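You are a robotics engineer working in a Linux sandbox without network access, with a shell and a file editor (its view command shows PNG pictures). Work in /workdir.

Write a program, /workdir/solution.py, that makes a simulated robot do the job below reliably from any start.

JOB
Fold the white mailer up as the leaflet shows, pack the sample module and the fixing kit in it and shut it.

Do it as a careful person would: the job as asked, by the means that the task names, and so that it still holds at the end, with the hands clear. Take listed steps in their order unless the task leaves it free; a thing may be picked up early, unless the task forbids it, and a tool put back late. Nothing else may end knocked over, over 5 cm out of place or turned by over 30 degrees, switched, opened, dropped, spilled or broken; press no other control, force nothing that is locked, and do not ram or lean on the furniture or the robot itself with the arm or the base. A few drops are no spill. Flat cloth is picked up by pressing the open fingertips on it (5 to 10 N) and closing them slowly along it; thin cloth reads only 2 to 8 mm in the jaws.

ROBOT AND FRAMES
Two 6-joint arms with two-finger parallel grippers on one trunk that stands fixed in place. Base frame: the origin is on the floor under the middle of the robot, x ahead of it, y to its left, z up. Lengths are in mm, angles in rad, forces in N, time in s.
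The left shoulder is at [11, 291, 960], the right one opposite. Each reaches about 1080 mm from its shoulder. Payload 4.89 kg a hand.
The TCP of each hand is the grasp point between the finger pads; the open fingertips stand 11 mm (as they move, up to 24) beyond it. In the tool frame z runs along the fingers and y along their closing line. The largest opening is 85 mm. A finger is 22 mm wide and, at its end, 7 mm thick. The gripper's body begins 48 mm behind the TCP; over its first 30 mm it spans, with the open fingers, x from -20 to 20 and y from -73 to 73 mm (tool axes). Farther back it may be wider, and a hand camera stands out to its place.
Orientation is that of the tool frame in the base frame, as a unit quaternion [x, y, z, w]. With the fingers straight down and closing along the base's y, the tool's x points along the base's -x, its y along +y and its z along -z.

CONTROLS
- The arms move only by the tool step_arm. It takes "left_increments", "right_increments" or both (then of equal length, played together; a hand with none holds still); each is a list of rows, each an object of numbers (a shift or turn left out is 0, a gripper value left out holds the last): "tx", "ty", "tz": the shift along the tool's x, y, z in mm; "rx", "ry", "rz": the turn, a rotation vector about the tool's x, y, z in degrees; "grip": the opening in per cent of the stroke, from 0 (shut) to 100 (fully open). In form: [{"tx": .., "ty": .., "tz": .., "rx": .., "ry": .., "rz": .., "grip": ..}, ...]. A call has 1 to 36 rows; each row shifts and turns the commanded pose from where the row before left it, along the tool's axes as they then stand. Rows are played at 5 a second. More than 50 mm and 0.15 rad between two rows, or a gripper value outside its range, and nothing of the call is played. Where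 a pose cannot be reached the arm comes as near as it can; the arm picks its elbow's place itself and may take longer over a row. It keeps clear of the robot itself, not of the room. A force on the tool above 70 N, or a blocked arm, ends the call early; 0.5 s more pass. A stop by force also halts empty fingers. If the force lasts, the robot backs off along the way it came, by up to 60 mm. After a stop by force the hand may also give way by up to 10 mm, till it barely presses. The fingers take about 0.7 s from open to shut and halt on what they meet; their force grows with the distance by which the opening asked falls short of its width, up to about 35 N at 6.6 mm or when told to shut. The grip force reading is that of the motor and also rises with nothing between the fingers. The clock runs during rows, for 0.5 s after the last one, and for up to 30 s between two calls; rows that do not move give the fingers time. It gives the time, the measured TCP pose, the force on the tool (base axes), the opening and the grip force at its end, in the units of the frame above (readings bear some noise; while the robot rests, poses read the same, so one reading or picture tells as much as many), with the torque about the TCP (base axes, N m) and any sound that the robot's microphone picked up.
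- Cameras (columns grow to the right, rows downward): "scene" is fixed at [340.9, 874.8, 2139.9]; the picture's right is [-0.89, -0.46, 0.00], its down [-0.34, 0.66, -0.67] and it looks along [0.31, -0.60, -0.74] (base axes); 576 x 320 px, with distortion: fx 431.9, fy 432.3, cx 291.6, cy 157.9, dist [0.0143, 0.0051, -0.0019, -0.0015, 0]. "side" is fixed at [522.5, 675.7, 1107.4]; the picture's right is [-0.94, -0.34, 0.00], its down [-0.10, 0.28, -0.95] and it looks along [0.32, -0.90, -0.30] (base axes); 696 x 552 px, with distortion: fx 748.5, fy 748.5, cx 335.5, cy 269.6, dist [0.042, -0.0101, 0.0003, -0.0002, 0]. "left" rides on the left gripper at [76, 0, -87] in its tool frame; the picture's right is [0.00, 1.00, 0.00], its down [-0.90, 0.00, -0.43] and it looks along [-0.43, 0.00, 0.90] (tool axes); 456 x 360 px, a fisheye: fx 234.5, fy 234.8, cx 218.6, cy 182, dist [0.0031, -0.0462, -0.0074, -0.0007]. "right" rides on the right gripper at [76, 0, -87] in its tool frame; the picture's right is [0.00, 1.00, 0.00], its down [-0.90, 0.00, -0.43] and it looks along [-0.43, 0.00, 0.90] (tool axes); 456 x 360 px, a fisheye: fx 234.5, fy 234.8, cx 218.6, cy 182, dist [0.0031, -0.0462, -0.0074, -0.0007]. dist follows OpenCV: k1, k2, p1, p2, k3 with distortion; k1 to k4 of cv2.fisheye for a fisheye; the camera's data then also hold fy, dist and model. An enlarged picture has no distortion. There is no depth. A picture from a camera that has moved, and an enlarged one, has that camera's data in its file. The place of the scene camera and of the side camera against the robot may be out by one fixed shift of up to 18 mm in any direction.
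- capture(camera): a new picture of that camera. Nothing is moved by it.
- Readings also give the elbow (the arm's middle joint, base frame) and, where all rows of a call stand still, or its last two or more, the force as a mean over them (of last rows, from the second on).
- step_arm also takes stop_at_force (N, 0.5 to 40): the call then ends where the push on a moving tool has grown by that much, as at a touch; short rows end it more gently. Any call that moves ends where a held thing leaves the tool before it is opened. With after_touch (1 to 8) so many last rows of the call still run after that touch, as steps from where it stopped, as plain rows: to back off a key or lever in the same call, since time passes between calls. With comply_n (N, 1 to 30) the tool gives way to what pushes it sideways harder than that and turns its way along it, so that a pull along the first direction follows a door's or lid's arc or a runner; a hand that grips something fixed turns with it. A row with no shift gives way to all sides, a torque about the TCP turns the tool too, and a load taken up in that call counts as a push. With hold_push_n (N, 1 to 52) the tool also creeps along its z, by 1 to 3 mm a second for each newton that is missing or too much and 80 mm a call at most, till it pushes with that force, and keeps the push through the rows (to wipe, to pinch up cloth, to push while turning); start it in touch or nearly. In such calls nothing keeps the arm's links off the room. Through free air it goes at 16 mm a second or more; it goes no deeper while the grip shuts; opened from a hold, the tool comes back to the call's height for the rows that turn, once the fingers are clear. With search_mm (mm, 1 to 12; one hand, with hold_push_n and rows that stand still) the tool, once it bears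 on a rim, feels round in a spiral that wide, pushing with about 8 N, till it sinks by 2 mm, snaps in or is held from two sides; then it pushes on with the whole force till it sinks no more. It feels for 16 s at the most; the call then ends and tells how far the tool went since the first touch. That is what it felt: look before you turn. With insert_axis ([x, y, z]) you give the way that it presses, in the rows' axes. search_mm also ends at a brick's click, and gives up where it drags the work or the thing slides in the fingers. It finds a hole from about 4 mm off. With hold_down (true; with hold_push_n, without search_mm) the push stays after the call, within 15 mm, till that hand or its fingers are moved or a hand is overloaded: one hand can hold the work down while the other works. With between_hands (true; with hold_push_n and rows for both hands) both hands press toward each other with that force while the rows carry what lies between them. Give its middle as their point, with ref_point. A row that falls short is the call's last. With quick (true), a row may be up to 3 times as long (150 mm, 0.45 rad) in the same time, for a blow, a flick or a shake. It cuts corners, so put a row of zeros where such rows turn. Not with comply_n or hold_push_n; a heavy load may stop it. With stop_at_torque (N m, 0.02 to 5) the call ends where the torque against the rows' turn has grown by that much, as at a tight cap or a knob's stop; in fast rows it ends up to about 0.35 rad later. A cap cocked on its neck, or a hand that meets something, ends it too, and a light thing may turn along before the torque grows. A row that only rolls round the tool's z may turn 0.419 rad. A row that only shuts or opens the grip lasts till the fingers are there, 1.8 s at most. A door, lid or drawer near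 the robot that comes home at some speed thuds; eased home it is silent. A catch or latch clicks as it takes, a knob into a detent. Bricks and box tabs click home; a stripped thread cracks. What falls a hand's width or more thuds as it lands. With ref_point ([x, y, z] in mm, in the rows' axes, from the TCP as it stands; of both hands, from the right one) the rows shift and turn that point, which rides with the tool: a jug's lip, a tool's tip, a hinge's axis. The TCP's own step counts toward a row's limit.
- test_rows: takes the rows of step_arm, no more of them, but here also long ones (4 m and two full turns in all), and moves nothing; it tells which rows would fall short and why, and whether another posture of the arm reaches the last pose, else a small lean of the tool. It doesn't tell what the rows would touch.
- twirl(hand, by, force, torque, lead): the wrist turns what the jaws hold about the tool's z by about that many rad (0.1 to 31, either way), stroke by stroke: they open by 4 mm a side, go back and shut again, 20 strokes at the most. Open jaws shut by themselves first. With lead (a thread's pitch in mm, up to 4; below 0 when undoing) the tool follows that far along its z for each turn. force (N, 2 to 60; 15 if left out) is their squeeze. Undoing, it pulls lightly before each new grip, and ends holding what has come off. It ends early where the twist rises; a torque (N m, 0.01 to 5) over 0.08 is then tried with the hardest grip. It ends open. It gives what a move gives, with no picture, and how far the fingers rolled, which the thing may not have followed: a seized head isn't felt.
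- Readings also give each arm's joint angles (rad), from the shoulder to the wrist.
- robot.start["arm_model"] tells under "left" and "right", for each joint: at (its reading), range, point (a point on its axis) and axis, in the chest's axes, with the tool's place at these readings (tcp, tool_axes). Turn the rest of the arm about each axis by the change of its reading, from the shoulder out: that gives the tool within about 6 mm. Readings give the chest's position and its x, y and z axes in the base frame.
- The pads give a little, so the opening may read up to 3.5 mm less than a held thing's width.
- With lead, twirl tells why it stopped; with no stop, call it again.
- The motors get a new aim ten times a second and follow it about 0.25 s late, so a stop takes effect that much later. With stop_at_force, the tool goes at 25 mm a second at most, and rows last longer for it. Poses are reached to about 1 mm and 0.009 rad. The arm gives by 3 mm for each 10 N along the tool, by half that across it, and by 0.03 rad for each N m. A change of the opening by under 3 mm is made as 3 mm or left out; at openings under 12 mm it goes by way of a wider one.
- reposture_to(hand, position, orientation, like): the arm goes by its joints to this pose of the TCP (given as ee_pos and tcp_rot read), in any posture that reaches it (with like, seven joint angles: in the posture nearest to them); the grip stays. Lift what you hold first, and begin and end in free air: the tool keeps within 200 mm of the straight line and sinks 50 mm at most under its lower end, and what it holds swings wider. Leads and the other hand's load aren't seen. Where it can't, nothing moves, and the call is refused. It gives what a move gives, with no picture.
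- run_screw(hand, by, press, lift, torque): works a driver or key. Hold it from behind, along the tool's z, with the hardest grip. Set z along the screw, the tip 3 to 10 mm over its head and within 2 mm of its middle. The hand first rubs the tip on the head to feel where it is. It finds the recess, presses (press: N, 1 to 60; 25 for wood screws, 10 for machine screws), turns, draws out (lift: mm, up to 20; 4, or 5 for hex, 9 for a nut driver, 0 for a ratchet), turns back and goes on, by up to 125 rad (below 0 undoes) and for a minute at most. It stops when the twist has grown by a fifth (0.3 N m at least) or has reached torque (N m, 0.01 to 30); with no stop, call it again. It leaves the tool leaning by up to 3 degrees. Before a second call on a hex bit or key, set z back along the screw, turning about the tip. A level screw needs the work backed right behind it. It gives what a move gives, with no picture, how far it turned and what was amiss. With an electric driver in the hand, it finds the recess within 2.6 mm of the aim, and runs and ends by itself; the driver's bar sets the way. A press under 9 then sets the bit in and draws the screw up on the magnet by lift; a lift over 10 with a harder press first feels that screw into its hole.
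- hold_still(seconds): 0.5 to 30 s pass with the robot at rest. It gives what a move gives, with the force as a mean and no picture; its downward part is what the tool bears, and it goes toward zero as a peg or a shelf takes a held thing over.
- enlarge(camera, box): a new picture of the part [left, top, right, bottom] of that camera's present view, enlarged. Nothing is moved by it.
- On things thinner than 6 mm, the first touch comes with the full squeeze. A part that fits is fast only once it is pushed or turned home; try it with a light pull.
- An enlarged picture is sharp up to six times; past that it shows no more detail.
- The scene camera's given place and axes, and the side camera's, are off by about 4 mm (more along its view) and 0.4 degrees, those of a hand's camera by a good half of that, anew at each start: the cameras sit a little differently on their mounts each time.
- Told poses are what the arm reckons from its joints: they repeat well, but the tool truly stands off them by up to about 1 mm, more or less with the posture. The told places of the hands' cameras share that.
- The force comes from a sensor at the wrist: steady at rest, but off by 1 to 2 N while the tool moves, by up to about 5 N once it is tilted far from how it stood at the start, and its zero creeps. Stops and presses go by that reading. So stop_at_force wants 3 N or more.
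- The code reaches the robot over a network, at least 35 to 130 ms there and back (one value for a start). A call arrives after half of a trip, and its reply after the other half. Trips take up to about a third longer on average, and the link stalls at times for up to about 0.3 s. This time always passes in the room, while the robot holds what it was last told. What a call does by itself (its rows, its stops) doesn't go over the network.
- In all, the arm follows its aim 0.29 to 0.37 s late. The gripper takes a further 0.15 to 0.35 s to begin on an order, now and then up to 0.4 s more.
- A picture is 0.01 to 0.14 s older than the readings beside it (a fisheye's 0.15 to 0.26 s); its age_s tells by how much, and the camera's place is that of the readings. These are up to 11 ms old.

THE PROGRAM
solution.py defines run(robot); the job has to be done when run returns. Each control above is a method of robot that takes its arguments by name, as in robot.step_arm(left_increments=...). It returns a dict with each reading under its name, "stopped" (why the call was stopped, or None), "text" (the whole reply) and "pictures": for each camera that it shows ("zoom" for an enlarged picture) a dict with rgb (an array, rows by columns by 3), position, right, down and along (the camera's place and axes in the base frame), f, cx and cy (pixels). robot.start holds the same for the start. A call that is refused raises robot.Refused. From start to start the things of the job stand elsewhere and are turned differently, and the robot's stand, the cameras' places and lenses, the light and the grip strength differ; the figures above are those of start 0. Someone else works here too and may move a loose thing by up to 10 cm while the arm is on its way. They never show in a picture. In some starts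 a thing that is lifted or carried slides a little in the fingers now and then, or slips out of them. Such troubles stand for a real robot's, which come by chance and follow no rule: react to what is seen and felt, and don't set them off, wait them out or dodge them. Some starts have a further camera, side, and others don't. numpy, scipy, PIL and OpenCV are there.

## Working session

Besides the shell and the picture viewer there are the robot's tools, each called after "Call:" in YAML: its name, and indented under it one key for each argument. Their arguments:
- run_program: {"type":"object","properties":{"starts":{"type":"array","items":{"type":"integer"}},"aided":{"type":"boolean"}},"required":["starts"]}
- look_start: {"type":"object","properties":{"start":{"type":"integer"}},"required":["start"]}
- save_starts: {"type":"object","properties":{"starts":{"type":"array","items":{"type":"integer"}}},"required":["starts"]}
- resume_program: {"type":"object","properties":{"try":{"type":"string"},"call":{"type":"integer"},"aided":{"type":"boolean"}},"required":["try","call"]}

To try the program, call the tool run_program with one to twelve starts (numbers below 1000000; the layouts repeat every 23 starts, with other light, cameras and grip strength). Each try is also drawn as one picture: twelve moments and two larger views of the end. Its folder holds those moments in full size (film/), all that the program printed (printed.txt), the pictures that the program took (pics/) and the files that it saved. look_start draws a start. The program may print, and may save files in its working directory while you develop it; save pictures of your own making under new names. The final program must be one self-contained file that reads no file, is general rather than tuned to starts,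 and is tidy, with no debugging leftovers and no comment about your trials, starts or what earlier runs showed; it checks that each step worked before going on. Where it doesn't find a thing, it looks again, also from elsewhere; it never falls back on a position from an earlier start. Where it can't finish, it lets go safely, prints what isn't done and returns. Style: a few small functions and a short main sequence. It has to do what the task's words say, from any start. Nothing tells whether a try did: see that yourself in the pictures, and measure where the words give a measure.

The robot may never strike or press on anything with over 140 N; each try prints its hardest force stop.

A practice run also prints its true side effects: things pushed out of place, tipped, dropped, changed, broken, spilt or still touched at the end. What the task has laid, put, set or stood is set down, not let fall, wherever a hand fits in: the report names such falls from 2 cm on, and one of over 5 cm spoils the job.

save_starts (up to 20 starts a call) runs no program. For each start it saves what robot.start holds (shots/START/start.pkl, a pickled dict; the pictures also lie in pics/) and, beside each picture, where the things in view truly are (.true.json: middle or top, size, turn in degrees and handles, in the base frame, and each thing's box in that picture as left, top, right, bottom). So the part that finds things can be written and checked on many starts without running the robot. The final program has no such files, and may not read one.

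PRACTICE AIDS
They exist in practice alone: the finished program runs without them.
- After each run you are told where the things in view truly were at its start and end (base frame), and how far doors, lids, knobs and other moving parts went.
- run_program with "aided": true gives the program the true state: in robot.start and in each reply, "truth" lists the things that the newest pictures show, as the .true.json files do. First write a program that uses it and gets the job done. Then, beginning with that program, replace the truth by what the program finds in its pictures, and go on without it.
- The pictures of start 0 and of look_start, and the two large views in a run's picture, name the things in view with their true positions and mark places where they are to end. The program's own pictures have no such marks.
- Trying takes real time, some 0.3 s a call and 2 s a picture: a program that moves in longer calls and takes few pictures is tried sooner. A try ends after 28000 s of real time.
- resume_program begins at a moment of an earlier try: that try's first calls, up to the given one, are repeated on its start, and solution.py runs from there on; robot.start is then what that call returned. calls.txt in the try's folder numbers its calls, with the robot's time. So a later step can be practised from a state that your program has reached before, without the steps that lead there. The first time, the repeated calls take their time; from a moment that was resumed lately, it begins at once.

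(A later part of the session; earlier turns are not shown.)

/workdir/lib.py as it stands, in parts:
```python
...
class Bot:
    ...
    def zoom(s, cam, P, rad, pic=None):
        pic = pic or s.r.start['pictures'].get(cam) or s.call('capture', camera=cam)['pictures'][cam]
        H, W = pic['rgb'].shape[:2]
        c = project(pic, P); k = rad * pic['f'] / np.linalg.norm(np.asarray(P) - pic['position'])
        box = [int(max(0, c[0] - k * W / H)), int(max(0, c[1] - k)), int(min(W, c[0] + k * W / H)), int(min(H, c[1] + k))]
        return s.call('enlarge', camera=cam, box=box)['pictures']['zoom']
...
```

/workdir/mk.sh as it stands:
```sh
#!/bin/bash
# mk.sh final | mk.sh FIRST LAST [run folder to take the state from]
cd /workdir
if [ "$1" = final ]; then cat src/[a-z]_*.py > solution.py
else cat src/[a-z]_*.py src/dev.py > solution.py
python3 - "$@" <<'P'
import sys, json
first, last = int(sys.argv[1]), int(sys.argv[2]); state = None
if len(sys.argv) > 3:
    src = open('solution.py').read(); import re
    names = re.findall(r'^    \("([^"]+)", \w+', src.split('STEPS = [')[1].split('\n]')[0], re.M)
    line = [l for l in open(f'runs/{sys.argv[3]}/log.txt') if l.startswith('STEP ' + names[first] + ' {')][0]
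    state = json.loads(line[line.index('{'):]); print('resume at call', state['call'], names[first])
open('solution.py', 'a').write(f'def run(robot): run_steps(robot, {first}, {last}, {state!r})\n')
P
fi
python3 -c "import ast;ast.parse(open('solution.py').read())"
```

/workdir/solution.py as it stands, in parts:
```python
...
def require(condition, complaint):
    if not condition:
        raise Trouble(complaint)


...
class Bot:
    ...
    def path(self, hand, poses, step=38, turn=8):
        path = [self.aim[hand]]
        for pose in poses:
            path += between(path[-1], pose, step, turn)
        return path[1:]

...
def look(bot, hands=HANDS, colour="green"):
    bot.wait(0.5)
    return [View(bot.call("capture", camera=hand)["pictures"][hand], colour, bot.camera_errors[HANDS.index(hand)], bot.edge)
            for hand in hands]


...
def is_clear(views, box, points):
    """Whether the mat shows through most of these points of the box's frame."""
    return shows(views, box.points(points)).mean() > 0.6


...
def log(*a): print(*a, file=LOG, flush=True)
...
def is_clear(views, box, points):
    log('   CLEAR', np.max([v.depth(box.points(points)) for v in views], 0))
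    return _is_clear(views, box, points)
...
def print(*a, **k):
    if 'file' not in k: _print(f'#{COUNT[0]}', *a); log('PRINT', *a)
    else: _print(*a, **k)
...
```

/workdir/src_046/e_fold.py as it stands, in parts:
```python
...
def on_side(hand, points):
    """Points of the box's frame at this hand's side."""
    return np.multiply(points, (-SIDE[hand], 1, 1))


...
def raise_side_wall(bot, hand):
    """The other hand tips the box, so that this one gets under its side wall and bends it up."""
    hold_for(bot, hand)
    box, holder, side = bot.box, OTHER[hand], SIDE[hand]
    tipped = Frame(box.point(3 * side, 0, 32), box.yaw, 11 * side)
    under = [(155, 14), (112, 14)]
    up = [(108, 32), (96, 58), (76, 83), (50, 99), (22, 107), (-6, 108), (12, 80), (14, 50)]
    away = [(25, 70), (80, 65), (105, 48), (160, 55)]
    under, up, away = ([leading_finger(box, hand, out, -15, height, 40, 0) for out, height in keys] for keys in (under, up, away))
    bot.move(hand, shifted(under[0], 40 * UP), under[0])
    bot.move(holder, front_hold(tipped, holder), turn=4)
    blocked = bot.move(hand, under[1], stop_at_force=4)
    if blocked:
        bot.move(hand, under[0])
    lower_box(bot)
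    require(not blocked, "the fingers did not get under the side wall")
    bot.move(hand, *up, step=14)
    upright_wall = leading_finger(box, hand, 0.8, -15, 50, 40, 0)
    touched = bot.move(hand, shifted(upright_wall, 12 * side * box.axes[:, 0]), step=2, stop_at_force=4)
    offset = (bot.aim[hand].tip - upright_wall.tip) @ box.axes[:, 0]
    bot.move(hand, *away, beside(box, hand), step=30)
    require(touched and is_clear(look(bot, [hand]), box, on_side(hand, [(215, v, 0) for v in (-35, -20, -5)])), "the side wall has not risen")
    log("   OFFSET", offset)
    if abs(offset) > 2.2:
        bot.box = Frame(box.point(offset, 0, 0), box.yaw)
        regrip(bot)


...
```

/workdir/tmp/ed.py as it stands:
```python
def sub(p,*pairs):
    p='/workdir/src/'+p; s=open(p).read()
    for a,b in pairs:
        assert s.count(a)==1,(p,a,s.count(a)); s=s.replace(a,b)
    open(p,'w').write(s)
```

```bash
cd /workdir && cat src/f_pack.py src/g_lid.py src/h_main.py src/dev.py
```

```text
# ---------------------------------------------------------------- moving the contents

# level: the height at which it lies in the box; depth: how far down its sides the fingers may reach there
Item = namedtuple("Item", "name hand colour size level depth")
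MODULE = Item("sample module", "left", "orange", (142, 54, 24), 2.8, 12)
KIT = Item("fixing kit", "right", "blue", (80, 38, 18), 26.8, 14)


def spot_item(bot, item):
    """Roughly where the item's colour shows on the table, from one lookout after the other."""
    xs, ys = np.arange(bot.edge, bot.edge + 600, 4), np.arange(*bot.ends, 4)
    for number in range(len(LOOKOUTS)):
        bot.move_both([lookout(bot, hand, number, 85 * (hand == item.hand)) for hand in HANDS])
        seen = table_map(look(bot, HANDS, item.colour), xs, ys, item.size[2] / 2)
        if number:
            bot.move_both([lookout(bot, hand) for hand in HANDS])
        count, _, sizes, middles = cv2.connectedComponentsWithStats(seen)
        if count > 1 and sizes[1:, 4].max() > 40:
            column, row = middles[1 + sizes[1:, 4].argmax()]
            return Frame((xs[0] + 4 * row, ys[0] + 4 * column, TABLE), 180)
    raise Trouble(f"the {item.name} was not found")


def see_item(bot, item, guess, reach, turn):
    """The item's place near the guess, as the camera of its hand sees it."""
    views, shape = look(bot, [item.hand], item.colour), block_shape(*item.size)
    place = search(views, shape, search(views, shape, guess, reach, turn), 12, 8)
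    place, share = refine(views, shape, place)
    require(share > 0.45, f"the {item.name} is not where it was looked for")
    return place


def grasp(item, place):
    """The item's place, counted toward the camera's side, and the wrist's direction in it, which leans to reach far."""
    middle = complex(*place.origin[:2])
    if cos(place.yaw - np.angle(SHOULDERS[item.hand] - middle, deg=True) + 20 * SIDE[item.hand]) < 0:
        place = Frame(place.origin, place.yaw + 180)
    lean = 1.4 * lean_for(item.hand, middle) / spun(place.yaw)
    return place, (np.clip(lean.real, 0, 0.6), np.clip(lean.imag, -0.2, 0.2), 1)


def item_hold(item, place, wrist, spare):
    """The hand across the item near its top, opened by spare more than the item is wide."""
    return place.pose((0, 0, item.size[2] - item.depth), wrist, (1, 0, 0), item.size[1] + spare)


def has_item(bot, item):
    return bot.aim[item.hand].width < item.size[1] - 3 and abs(bot.width(item.hand) - item.size[1]) < 4.5


def pick(bot, item, place):
    """Looks at the item from above till the hand is over it, and grips it. Gives the wrist's direction."""
    hand = item.hand
    for _ in range(4):
        above, wrist = grasp(item, place)
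        bot.move(hand, at_height(item_hold(item, above, wrist, 28), 110))
        place, wrist = grasp(item, see_item(bot, item, above, 135, 88))
        if place.near(above, 15, 12):
            break
    opened = item_hold(item, place, wrist, 28)
    bot.move(hand, shifted(opened, 25 * UP))
    require(not bot.move(hand, opened, stop_at_force=6), f"the fingers came down on the {item.name}")
    bot.move(hand, item_hold(item, place, wrist, -6))
    require(has_item(bot, item), f"the {item.name} is not between the fingers")
    return wrist


def set_down(bot, item, there):
    """Lowers the item till it touches, about at there, and lets go of it."""
    hand = item.hand
    require(has_item(bot, item), f"the {item.name} has slipped from the fingers")
    bot.move(hand, shifted(there, -5 * UP), stop_at_force=4)
    require(bot.aim[hand].tip[2] < there.tip[2] + 15, f"the {item.name} met something on its way down")
    bot.move(hand, bot.aim[hand]._replace(width=item.size[1] + 8))
    bot.move(hand, shifted(bot.aim[hand], 60 * UP), step=20)
    go_rest(bot, hand, at_height(bot.aim[hand], 200))


def carry(bot, item, there):
    """Carries the item close above the table till it is over there."""
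    bot.move(item.hand, shifted(bot.aim[item.hand], 15 * UP), shifted(there, 15 * UP), step=25)
    require(has_item(bot, item), f"the {item.name} has slipped from the fingers")


def put_aside(bot, item):
    """Sets the item down beside the stretch of the table that the blank needs, unless it lies there."""
    side, bound = SIDE[item.hand], CLEARED[item.hand]
    aside = Frame((bot.edge + 200, bound + side * (item.size[1] / 2 + 25), TABLE), 180)
    place = spot_item(bot, item)
    if side * (place.origin[1] - bound) < item.size[0] / 2 + 10:
        there = item_hold(item, aside, pick(bot, item, place), -6)
        carry(bot, item, there)
        set_down(bot, item, there)
        require(spot_item(bot, item).near(aside, 50, 360), f"the {item.name} does not lie where it was put")


def is_packed(bot, item):
    u, v, _ = (spot_item(bot, item).origin - bot.box.origin) @ bot.box.axes
    return abs(u) < 95 and abs(v) < 60


def pack(bot, item):
    """Brings the item to the box's side, lifts it over the wall and sets it down inside."""
    hand = item.hand
    free_hands(bot)
    find_box(bot)
    wrist = pick(bot, item, spot_item(bot, item))
    near, inside = (item_hold(item, Frame(bot.box.point(*on_side(hand, place)), bot.box.yaw + 90 + 90 * SIDE[hand]), wrist, -6)
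                    for place in ((220, 0, 0), (0, 0, item.level)))
    carry(bot, item, near)
    try:
        confirm_box(bot, OTHER[hand])
        bot.move(hand, at_height(near, 105), at_height(inside, 105), at_height(inside, 90))
        set_down(bot, item, inside)
    except Trouble:
        if has_item(bot, item):
            height = bot.aim[hand].tip[2] - TABLE + 15
            bot.move(hand, at_height(bot.aim[hand], height), at_height(near, height))
            set_down(bot, item, near)
        raise
    require(is_packed(bot, item), f"the {item.name} is not in the box")


# ---------------------------------------------------------------- shutting the lid

def lid_edge(lid):
    """The crease between the lid and the tuck flap, with the lid so many degrees forward of upright."""
    return np.array((0, 56, 66.5)) + 104.6 * along_lid(lid)


def flap_hold(box, hand, lid=0, flap=0, width=0, press=4):
    """Where a hand takes the tuck flap by its faces, pressing the box down through the lid."""
    along, aside = along_lid(lid + flap), np.array((-SIDE[hand], 0, 0))
    tip = lid_edge(lid) - press * along_lid(lid) + 18 * along
    return box.pose(tip, along + {"left": 0.6, "right": 0.3}[hand] * aside, aside, width)


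def hold_flap(bot, hand):
    """Has this hand hold the lid upright by its tuck flap."""
    if bot.holder == hand:
        return
    free_hands(bot)
    find_box(bot)
    opened = shifted(flap_hold(bot.box, hand, width=85), bot.box.axes @ (0, 30, -4))
    bot.move(hand, shifted(opened, 110 * UP), shifted(opened, 65 * UP))
    confirm_box(bot, OTHER[hand])
    require(not bot.move(hand, opened, stop_at_force=6), "the fingers came down on the tuck flap")
    bot.move(hand, flap_hold(bot.box, hand, press=0), step=6)
    require(bot.has_card(hand), "the tuck flap is not between the fingers")
    bot.move(hand, flap_hold(bot.box, hand))
    bot.holder = hand


def fold_wing(bot, hand):
    hold_flap(bot, OTHER[hand])
    bot.move(hand, from_side(bot.box, hand, (215, 0, 200), 32))
    fold_round(bot, hand, (87, 56, 125), 1, 25, seconds=1)
    bot.move(hand, from_side(bot.box, hand, (200, 30, 210), 60))
    views = look(bot, [hand])
    go_rest(bot, hand)
    require(is_clear(views, bot.box, on_side(hand, [(u, 56, 125) for u in (120, 127, 134)])), "the wing still sticks out")


def fold_flap(bot, hand):
    """Rolls the tuck flap over, but not for good: its spring is what keeps the lid shut."""
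    hold_flap(bot, hand)
    for start, end in (((0, 0), (-10, 95)), ((-10, 95), (33, 52))):
        bot.move(hand, *[flap_hold(bot.box, hand, *angles) for angles in np.linspace(start, end, 16)])
        bot.wait(2)
        require(bot.has_card(hand), "the tuck flap has slipped from the fingers")
    bot.holder = None
    bot.move(hand, flap_hold(bot.box, hand, 20, 52, 40, press=0))
    go_rest(bot, hand, drawn_back(bot.aim[hand], 90))


def astride(box, hand, back, front):
    """The hand with the inner edges of its two fingertips at these points."""
    return box.pose((back + front) / 2, np.cross((1, 0, 0), back - front), (-SIDE[hand], 0, 0), np.linalg.norm(back - front))


def on_lid(lid):
    """The point of the lid's outer face on which a fingertip presses."""
    return lid_edge(lid) - (0, 2, 0) - min(8 + lid / 2, 30) * along_lid(lid) + 1.4 * along_lid(lid - 90)


def on_flap(lid, flap):
    return lid_edge(lid) - (0, 2, 0) + 30 * along_lid(lid + flap) + 1.4 * along_lid(lid + flap - 90)


def shut_lid(bot, hand):
    """One fingertip on the lid and one on the tuck flap bring the flap in; then the first presses the lid home."""
    find_box(bot)
    box = bot.box
    over = astride(box, hand, np.array((0, 58, 195)), np.array((0, 0, 195)))
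    tuck = [astride(box, hand, on_lid(lid), on_flap(lid, flap))
            for lid, flap in ((28, 102), (38, 109), (47, 113), (55, 114), (62, 112), (69, 108))]
    press = [astride(box, hand, on_lid(lid), on_lid(lid) - 60 * along_lid(-75)) for lid in (76, 84, 93)]
    bot.move(hand, shifted(over, 70 * UP), shifted(over, 30 * UP))
    confirm_box(bot, OTHER[hand])
    bot.move(hand, over)
    bot.move(hand, astride(box, hand, np.array((0, 44, 158)), on_flap(20, 92)), *tuck[:2], step=10, turn=6)
    bot.move(hand, *tuck[2:4], step=8, turn=6)
    require(not bot.move(hand, *tuck[4:], *press, step=6, turn=4, stop_at_force=30), "the lid is blocked")
    bot.wait(6)
    bot.move(hand, shifted(bot.aim[hand], 15 * UP), step=4)
    go_rest(bot, hand, shifted(bot.aim[hand], 130 * UP))
    bot.wait(3)
    views = find_box(bot)
    require(is_clear(views, bot.box, [(u, v, 78) for u in (-92, 92) for v in (-45, -35, -25)]), "the lid has not stayed shut")


# ---------------------------------------------------------------- the job

STEPS = [
    ("finding the table and the blank", survey),
    ("putting the sample module aside", put_aside, MODULE),
    ("putting the fixing kit aside", put_aside, KIT),
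    ("raising the back wall", raise_back_wall),
    ("raising the front wall", raise_front_wall),
    ("setting the box square", bring_to_workplace),
    ("leaning the lid back", lean_lid_back, -3),
    ("folding the right ears in", fold_ears, "right"),
    ("folding the left ears in", fold_ears, "left"),
    ("raising the left wall", raise_side_wall, "left"),
    ("raising the right wall", raise_side_wall, "right"),
    ("standing the back wall upright", lean_lid_back, -28),
    ("locking the right wall", roll_side_wall, "right"),
    ("locking the left wall", roll_side_wall, "left"),
    ("packing the sample module", pack, MODULE),
    ("packing the fixing kit", pack, KIT),
    ("folding the right wing", fold_wing, "right"),
    ("folding the left wing", fold_wing, "left"),
    ("folding the tuck flap", fold_flap, "right"),
    ("shutting the lid", shut_lid, "right"),
]


def stand_back(bot):
    """Takes the hands out of the work, all but one that still has hold of the box."""
    if bot.holder and not bot.has_card(bot.holder):
        bot.holder = None
    for hand in HANDS:
        if hand != bot.holder:
            try:
                withdraw(bot, hand)
            except Trouble as trouble:
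                print(f"Drawing the {hand} hand back: {trouble}")


def attempt(bot, name, step, *arguments):
    """Tries a step up to three times and tells whether it worked."""
    for _ in range(3):
        try:
            step(bot, *arguments)
            return True
        except Trouble as trouble:
            print(f"Trouble with {name}: {trouble}")
            stand_back(bot)
    return False


def run(robot):
    bot = Bot(robot)
    for number, step in enumerate(STEPS):
        if not attempt(bot, *step):
            bot.holder = None
            stand_back(bot)
            print("Not done:", ", ".join(name for name, *_ in STEPS[number:]))
            return
    print("The mailer is folded, packed and shut.")


# ---- development only
import sys, json
np.set_printoptions(precision=1, suppress=True, linewidth=160)
PARTS = dict(F='front wall', B='back wall', L='lid', T='tuck flap', lo='left outer wall', lt='left wall top', li='left inner wall', ro='right outer wall', rt='right wall top', ri='right inner wall', lfe='left front ear', rfe='right front ear', lbe='left back ear', rbe='right back ear', lw='left lid wing', rw='right lid wing')
THINGS = dict(box='white mailer', mod='sample module', kit='fixing kit')
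TRUTH = {}; COUNT = [0]; SHOWN = {}; LOG = open('log.txt', 'w'); PICS = [0]; BOT = [None]; INFRA = {'call', 'play', 'move', 'move_both', 'wait', '_logged', '<listcomp>', 'go_rest', 'look'}
def log(*a): print(*a, file=LOG, flush=True)
def _keep(bot, reply):
    for t in reply.get('truth') or []: TRUTH[t['name'].replace('white mailer ', '')] = dict(t, clock=bot.reading['clock'])
def changes():
    out = []
    for k, n in PARTS.items():
        t = TRUTH.get(n)
        if t and abs(t['now'] - SHOWN.get(k, 0)) >= 1.5: SHOWN[k] = t['now']; out.append(f"{k}={t['now']:.0f}")
    for k, n in THINGS.items():
        m = TRUTH.get(n)
        if m:
            s = np.array([*m['centre'], m['yaw'], m['tilt']])
            if abs(s - SHOWN.get(k, 0)).max() > 1.5: SHOWN[k] = s; out.append(k + '(%d,%d,%d;%d,%d)' % tuple(s))
    return ' '.join(out)
_call = Bot.call
def _logged(self, control, **kw):
    COUNT[0] += 1; BOT[0] = self
    f = sys._getframe(1)
    while f.f_code.co_name in INFRA: f = f.f_back
    try: reply = _call(self, control, **kw)
    except Trouble as e: log(f'#{COUNT[0]} REFUSED {e}'); raise
    _keep(self, reply)
    extra = [e for e in reply['text'].split('chest axes')[-1].split('\n')[1:] if e and not e.startswith('stops so far') and 'as was asked' not in e] if 'chest axes' in reply['text'] else []
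    hands = [h for h in HANDS if h + '_increments' in kw]; ch = changes()
    state = ' '.join('%s F=%d,%d,%d w=%.1f z=%.0f' % (h[0], *np.round(self.force(h)), self.width(h), self.pose(h).tip[2] - TABLE) for h in hands)
    if control == 'capture':
        PICS[0] += 1; state = 'pic ' + kw['camera']
        with open('truth.jsonl', 'a') as o: print(json.dumps(dict(call=COUNT[0], cam=kw['camera'], by=f.f_code.co_name, truth={k: {a: v[a] for a in ('centre', 'yaw', 'tilt', 'now') if a in v} for k, v in TRUTH.items()}), default=lambda a: np.asarray(a).tolist()), file=o)
    if hands or ch or extra or control == 'capture': log(f"#{COUNT[0]} {self.reading['clock']:.0f}s {f.f_code.co_name}:{f.f_lineno} {state} {ch}", ('STOP ' + reply['stopped'][:60]) if reply.get('stopped') else '', ' | '.join(extra)[:160])
    return reply
Bot.call = _logged
_refine = refine
def refine(views, shape, place, *a):
    out, share = _refine(views, shape, place, *a)
    name = {FLAT: 'FLAT', BACK_UP: 'BACK_UP', ENDS_UP: 'ENDS_UP', tray_shape: 'TRAY'}.get(shape, 'item'); err = ''
    ts = [TRUTH.get(n) for n in (('sample module', 'fixing kit') if name == 'item' else ('white mailer',))]; ts = [t for t in ts if t]
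    if ts:
        t = min(ts, key=lambda t: np.linalg.norm(out.origin[:2] - t['centre'][:2])); d = wrap(out.yaw - t['yaw'])
        err = 'err %.1f,%.1f,%.1f' % (*(out.origin[:2] - t['centre'][:2]), (d + 90) % 180 - 90 if name == 'item' else d)
    if share > 0.4: log(f'   FIT {name} n={len(views)} ({out.origin[0]:.0f},{out.origin[1]:.0f};{out.yaw:.0f}) share={share:.2f} {err}')
    return out, share
_is_clear = is_clear
def is_clear(views, box, points):
    log('   CLEAR', np.max([v.depth(box.points(points)) for v in views], 0))
    return _is_clear(views, box, points)
_attempt = attempt
def attempt(bot, name, *a):
    log('STEP', name, json.dumps(dict(call=COUNT[0], edge=float(bot.edge), ends=None if bot.ends is None else list(map(float, bot.ends)), errors=bot.camera_errors.round(2).tolist(), holder=bot.holder, outline={FLAT: 'FLAT', BACK_UP: 'BACK_UP', ENDS_UP: 'ENDS_UP', tray_shape: 'tray_shape', None: None}[bot.outline], box=bot.box and [*bot.box.origin.round(1), round(bot.box.yaw, 2)], aim={h: [p.tip.round(2).tolist(), p.axes.round(5).tolist(), float(p.width)] for h, p in bot.aim.items()})))
    t = TRUTH.get('white mailer')
    if t and bot.box: log('   BOXERR uv', ((np.array(t['centre']) - bot.box.origin) @ bot.box.axes)[:2], round(wrap(t['yaw'] - bot.box.yaw), 1))
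    return _attempt(bot, name, *a)
_print = print
def print(*a, **k):
    if 'file' not in k: _print(f'#{COUNT[0]}', *a); log('PRINT', *a)
    else: _print(*a, **k)
def run_steps(robot, first=0, last=99, state=None):
    bot = Bot(robot); _keep(bot, robot.start)
    if state:
        COUNT[0] = state['call']; bot.edge = state['edge']; bot.ends = np.array(state['ends']); bot.camera_errors[:] = [(e + [0.8])[:7] for e in state['errors']]; bot.holder = state['holder']
        bot.outline = globals()[state.get('outline') or ('FLAT' if first <= 3 else 'BACK_UP' if first == 4 else 'ENDS_UP' if first < 13 else 'tray_shape')]
        bot.box = Frame(state['box'][:3], state['box'][3])
        bot.aim = {h: Pose(np.array(t), Rotation.from_matrix(a).as_matrix(), w) for h, (t, a, w) in state['aim'].items()}
    for step in STEPS[first:last]:
        if not attempt(bot, *step):
            print('GAVE UP at', step[0]); return
    SHOWN.clear(); print('END', changes())
```

```bash
cd /workdir; ls runs | tail -12; ls runs/046_start49 runs/046_start49/film
```

```text
045_start74
045_start75
045_start80
045_start88
046_start100
046_start49
046_start59
046_start75
046_start80
046_start94
046_start96
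046_start99
runs/046_start49:
calls.txt
film
film.png
log.txt
pics
printed.txt
solution.py
truth.jsonl

runs/046_start49/film:
00_0s.png
01_26s.png
02_63s.png
03_88s.png
04_112s.png
05_169s.png
06_215s.png
07_307s.png
08_384s.png
09_477s.png
10_659s.png
11_731s.png
```

View /workdir/runs/046_start49/film.png

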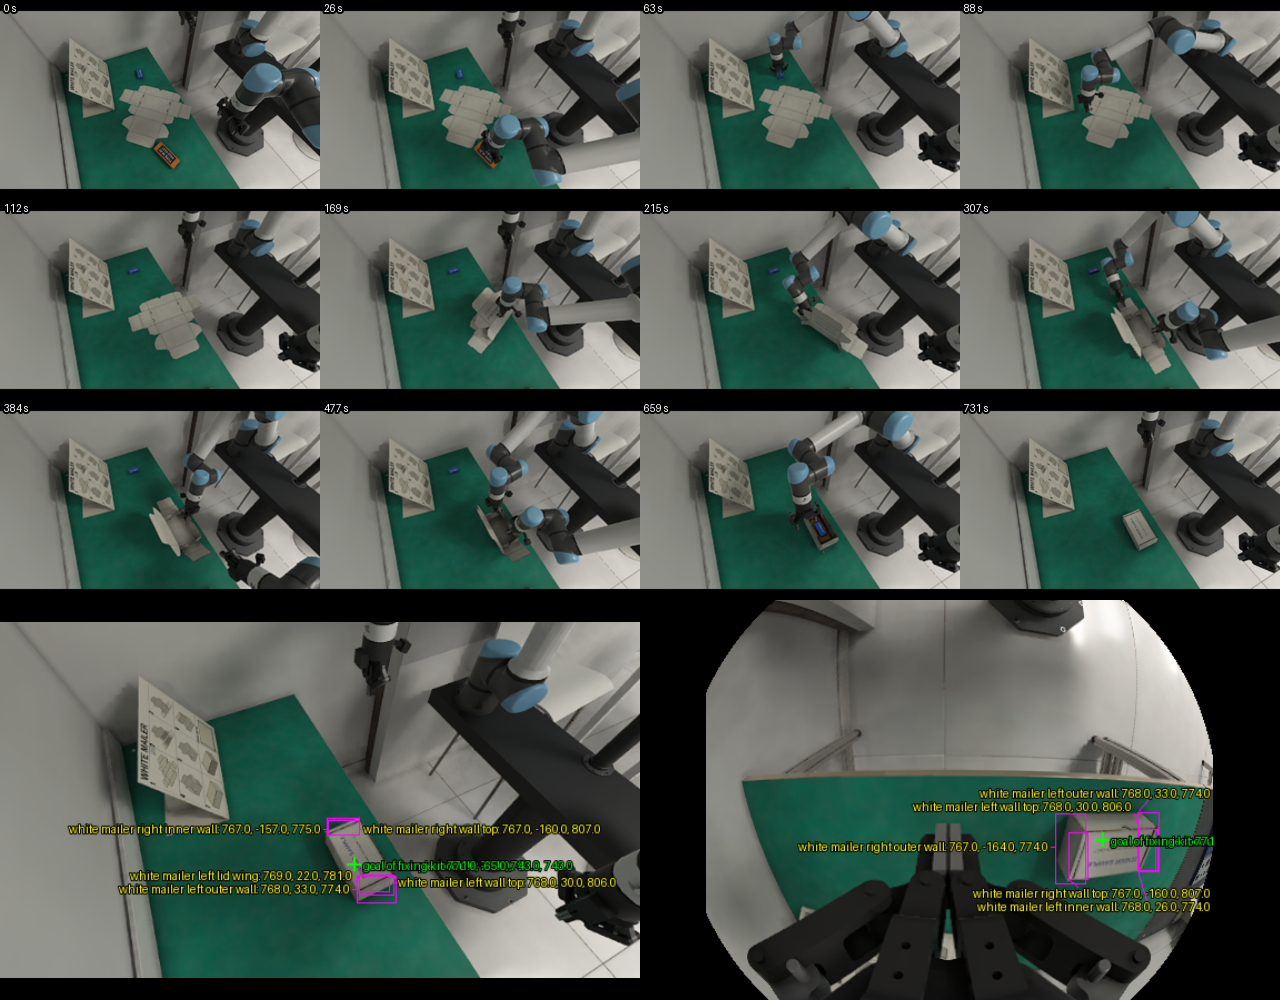

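```bash
cd /workdir && ls pics tmp | head -150; cat runs/046_start49/printed.txt; cat runs/046_start80/printed.txt; grep OFFSET runs/046*/log.txt
```

```text
pics:

tmp:
a.png
b.png
c1.py
ed.py
end.png
endpic.py
f1.py
f2.py
f3.py
f4.py
f5.py
geo.py
h1.py
h2.py
hands.png
ids.py
k1.py
log565.pkl
log605.pkl
log630.pkl
m_scene.png
m_side.png
mont.py
o1.txt
o2.txt
ov.py
p1.py
p2.py
p3.py
q1.py
r1.py
scenes.png
truth.py
v1.py
v2.py
v3.py
vh.py
w1.py
w2.py
#198 Trouble with raising the left wall: the fingers did not get under the side wall
#405 END F=89 B=91 L=91 T=89 lo=90 lt=93 li=87 ro=90 rt=90 ri=89 lfe=90 rfe=90 lbe=90 rbe=90 lw=89 rw=89 box(767,-65,741;-90,0) mod(763,-67,755;-92,0) kit(767,-65,776;90,0)
#300 Trouble with packing the fixing kit: the fixing kit is not between the fingers
#394 END F=89 B=91 L=91 T=88 lo=90 lt=93 li=86 ro=90 rt=92 ri=87 lfe=90 rfe=90 lbe=90 rbe=90 lw=89 rw=89 box(721,-51,741;-92,0) mod(717,-57,755;87,0) kit(723,-54,776;-92,0)
runs/046_start100/log.txt:   OFFSET 1.9654121663307222
runs/046_start100/log.txt:   OFFSET 2.5648047896142145
runs/046_start49/log.txt:   OFFSET 2.8659256728062985
runs/046_start49/log.txt:   OFFSET 3.2399918527406157
runs/046_start59/log.txt:   OFFSET 0.265925672806297
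runs/046_start59/log.txt:   OFFSET 2.832174644064338
runs/046_start75/log.txt:   OFFSET 1.8676544558397128
runs/046_start75/log.txt:   OFFSET 4.275539341803295
runs/046_start80/log.txt:   OFFSET -0.9757807782616151
runs/046_start80/log.txt:   OFFSET -7.124371549101511
runs/046_start94/log.txt:   OFFSET 1.724371549101477
runs/046_start94/log.txt:   OFFSET 1.0037949166695057
runs/046_start96/log.txt:   OFFSET -2.973981140810878
runs/046_start96/log.txt:   OFFSET 1.6494387524961667
runs/046_start99/log.txt:   OFFSET 3.296055380829586
runs/046_start99/log.txt:   OFFSET 0.03902333480209574
```

```bash
cd /workdir && ls runs | head -20; ls runs/001*/pics runs/002*/pics 2>/dev/null | head -40; ls exp
```

```text
003_start15
004_start1
005_start1
006_start1
006_start24
008_start1
008_start24
008_start47
009_start1
009_start24
010_start1
010_start24
010_start47
011_start1
011_start24
011_start47
012_start24
013_start24
013_start47
013_start70
e1.py
e10.py
e11.py
e12.py
e13.py
e14.py
e15.py
e16.py
e17.py
e18.py
e2.py
e3.py
e4.py
e5.py
e6.py
e7.py
e8.py
e9.py
```

```bash
cd /workdir && cat exp/e1.py | head -40; ls runs/003_start15 runs/003_start15/pics; ls -d runs/00[012]* 2>/dev/null; find . -iname "*leaf*" | head
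```

```text
def run(robot):
    b = Bot(robot); out = {}
    side = robot.start['pictures']['side']
    b.play({'left': b.line('left', [560, 350, 1050], DOWN), 'right': b.line('right', [800, -138, 1000], DOWN)})
    b.show('left'); b.show('right'); print(b.last['text'][-600:], list(b.last['pictures']))
    for i,(x,y) in enumerate([(760,-30),(760,-250),(920,-138)]):
        b.go('right', [x, y, 900], rot([0,1,0],25.5)@DOWN); b.show('right')
        out[f'top{i}'] = b.call('enlarge', camera='right', box=[98, 70, 338, 260])['pictures']['zoom']
    P = np.array([760, 0, 830.])
    d = P - side['position']; print(side['position']); d[2] = 0; d = unit(d)
    for name, R in (('x', tool([0,0,-1], np.cross([0,0,1], d))), ('y', tool([0,0,-1], d))):
        if R[1,1] < 0 and name=='x': R = R @ rot([0,0,1],180)
        if name=='y' and R[0,0]>0: R = R @ rot([0,0,1],180)
        for g in (100, 50, 0):
            b.go('right', P, R, g, n=6); b.show('right')
            out[f'{name}{g}'] = (b.zoom('side', P + [0,0,70], 110), b.meas('right'), b.last['right_grip_width'])
            if g == 0: out[f'{name}{g}z'] = (b.zoom('side', P, 45), b.meas('right'), b.last['right_grip_width'])
    b.go('right', [760, 160-100+60, 800], DOWN)
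    b.go('right', [850, 150, 790], DOWN); b.show('right')
    b.go('right', [850, 150, 755], DOWN, mm=2, stop_at_force=4); b.show('right', 'touch'); print(b.last['text'][-500:])
    for i in range(4):
        b.go('right', b.cmd['right'][0] - [0,0,1], n=3); b.show('right', 'press')
    b.go('right', n=3); b.show('right', 'still')
    b.go('right', n=3); b.show('right', 'still')
    b.go('right', [850, 150, 790], DOWN); b.show('right')
    pickle.dump(out, open('out.pkl', 'wb'))
runs/003_start15:
calls.txt
film
film.png
pics
printed.txt
solution.py
zooms.pkl

runs/003_start15/pics:
000_left.json
000_left.png
000_right.json
000_right.png
000_scene.json
000_scene.png
000_side.json
000_side.png
001_zoom.json
001_zoom.png
002_zoom.json
002_zoom.png
003_zoom.json
003_zoom.png
004_zoom.json
004_zoom.png
005_zoom.json
005_zoom.png
006_zoom.json
006_zoom.png
007_zoom.json
007_zoom.png
008_zoom.json
008_zoom.png
009_zoom.json
009_zoom.png
```

```bash
cd /workdir && python3 -c "
from PIL import Image
import glob
fs=sorted(glob.glob('runs/003_start15/pics/*zoom.png'))
ims=[Image.open(f) for f in fs]
print([i.size for i in ims])
W=400
m=Image.new('RGB',(W*5,340*2))
for k,i in enumerate(ims):
    i=i.copy(); i.thumbnail((W,340)); m.paste(i,((k%5)*W,(k//5)*340))
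m.save('tmp/a.png')
"; cat runs/003_start15/solution.py | tail -20
```

```text
[(696, 549), (696, 549), (696, 549), (696, 549), (696, 549), (696, 549), (696, 549), (696, 549), (696, 549)]
import numpy as np, cv2, pickle
def run(robot):
    p=robot.start['pictures']['side']
    print(p['rgb'].shape)
    out={}
    for i,b in enumerate([[370,90,650,300],[380,100,520,200],[500,110,650,220],[370,170,510,270],[480,190,620,290],[120,160,460,470],[130,280,300,430],[230,160,400,310],[250,320,400,470]]):
        r=robot.enlarge(camera='side',box=b)
        out[i]=r['pictures']['zoom']
        print(r['text'])
    pickle.dump(out,open('zooms.pkl','wb'))
    print(robot.start['truth'])
```

View /workdir/tmp/a.png

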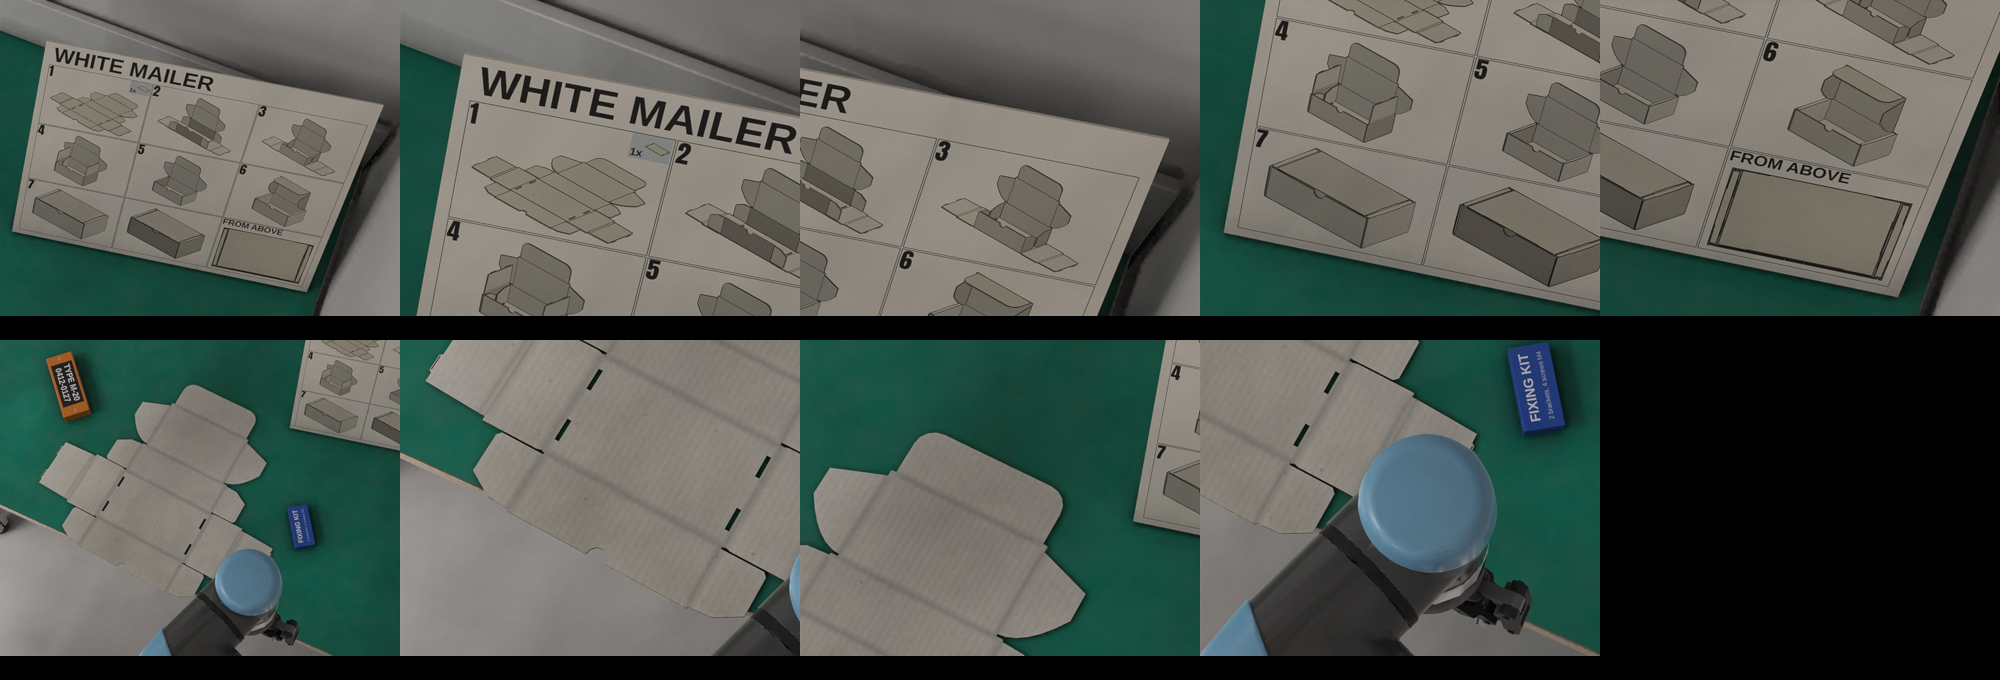

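```bash
cd /workdir && cat tmp/ed.py && python3 - <<'P'
import sys; sys.path.insert(0,'tmp')
from ed import sub
sub('src/e_fold.py', ('''    require(touched and is_clear(look(bot, [hand]), box, on_side(hand, [(215, v, 0) for v in (-35, -20, -5)])), "the side wall has not risen")
    log("   OFFSET", offset)
''','''    risen = is_clear(look(bot, [hand]), box, on_side(hand, [(215, v, 0) for v in (-35, -20, -5)]))
    require(touched and risen, "the side wall has not risen")
'''))
P
./mk.sh final; awk 'length>125 {print FILENAME": "FNR": "length}' solution.py; wc solution.py; grep -n "log(" solution.py
```

```text
def sub(p,*pairs):
    p='/workdir/src/'+p; s=open(p).read()
    for a,b in pairs:
        assert s.count(a)==1,(p,a,s.count(a)); s=s.replace(a,b)
    open(p,'w').write(s)
solution.py: 171: 129
solution.py: 187: 128
solution.py: 267: 128
solution.py: 308: 131
solution.py: 324: 127
solution.py: 481: 129
solution.py: 503: 134
solution.py: 524: 130
solution.py: 787: 126
solution.py: 789: 135
solution.py: 802: 129
solution.py: 819: 130
solution.py: 832: 142
solution.py: 843: 126
solution.py: 974: 127
solution.py: 1075: 126
 1136  6859 53172 solution.py
833:    log("   OFFSET", offset)Traceback (most recent call last):
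  File "<stdin>", line 3, in <module>
  File "/workdir/tmp/ed.py", line 2, in sub
    p='/workdir/src/'+p; s=open(p).read()
                           ~~~~^^^
FileNotFoundError: [Errno 2] No such file or directory: '/workdir/src/src/e_fold.py'
```

```bash
cd /workdir && python3 - <<'P'
import sys; sys.path.insert(0,'tmp')
from ed import sub
sub('e_fold.py', ('''    require(touched and is_clear(look(bot, [hand]), box, on_side(hand, [(215, v, 0) for v in (-35, -20, -5)])), "the side wall has not risen")
    log("   OFFSET", offset)
''','''    risen = is_clear(look(bot, [hand]), box, on_side(hand, [(215, v, 0) for v in (-35, -20, -5)]))
    require(touched and risen, "the side wall has not risen")
'''))
P
./mk.sh final; grep -n "log(" solution.py; python3 -c "
import solution, ast, builtins
src=open('solution.py').read(); t=ast.parse(src)
names={n.id for n in ast.walk(t) if isinstance(n,ast.Name) and isinstance(n.ctx,ast.Load)}
stores={n.id for n in ast.walk(t) if isinstance(n,ast.Name) and isinstance(n.ctx,ast.Store)}|{a.arg for n in ast.walk(t) if isinstance(n,ast.arguments) for a in n.args+n.kwonlyargs+[x for x in (n.vararg,n.kwarg) if x]}|{n.name for n in ast.walk(t) if isinstance(n,(ast.FunctionDef,ast.ClassDef,ast.ExceptHandler))}
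print('undefined', [n for n in names if n not in stores and not hasattr(builtins,n) and not hasattr(solution,n)])
print('unused', [n for n in dir(solution) if n not in names and not n.startswith('__')])
"
```

```text
undefined []
unused ['run']
```

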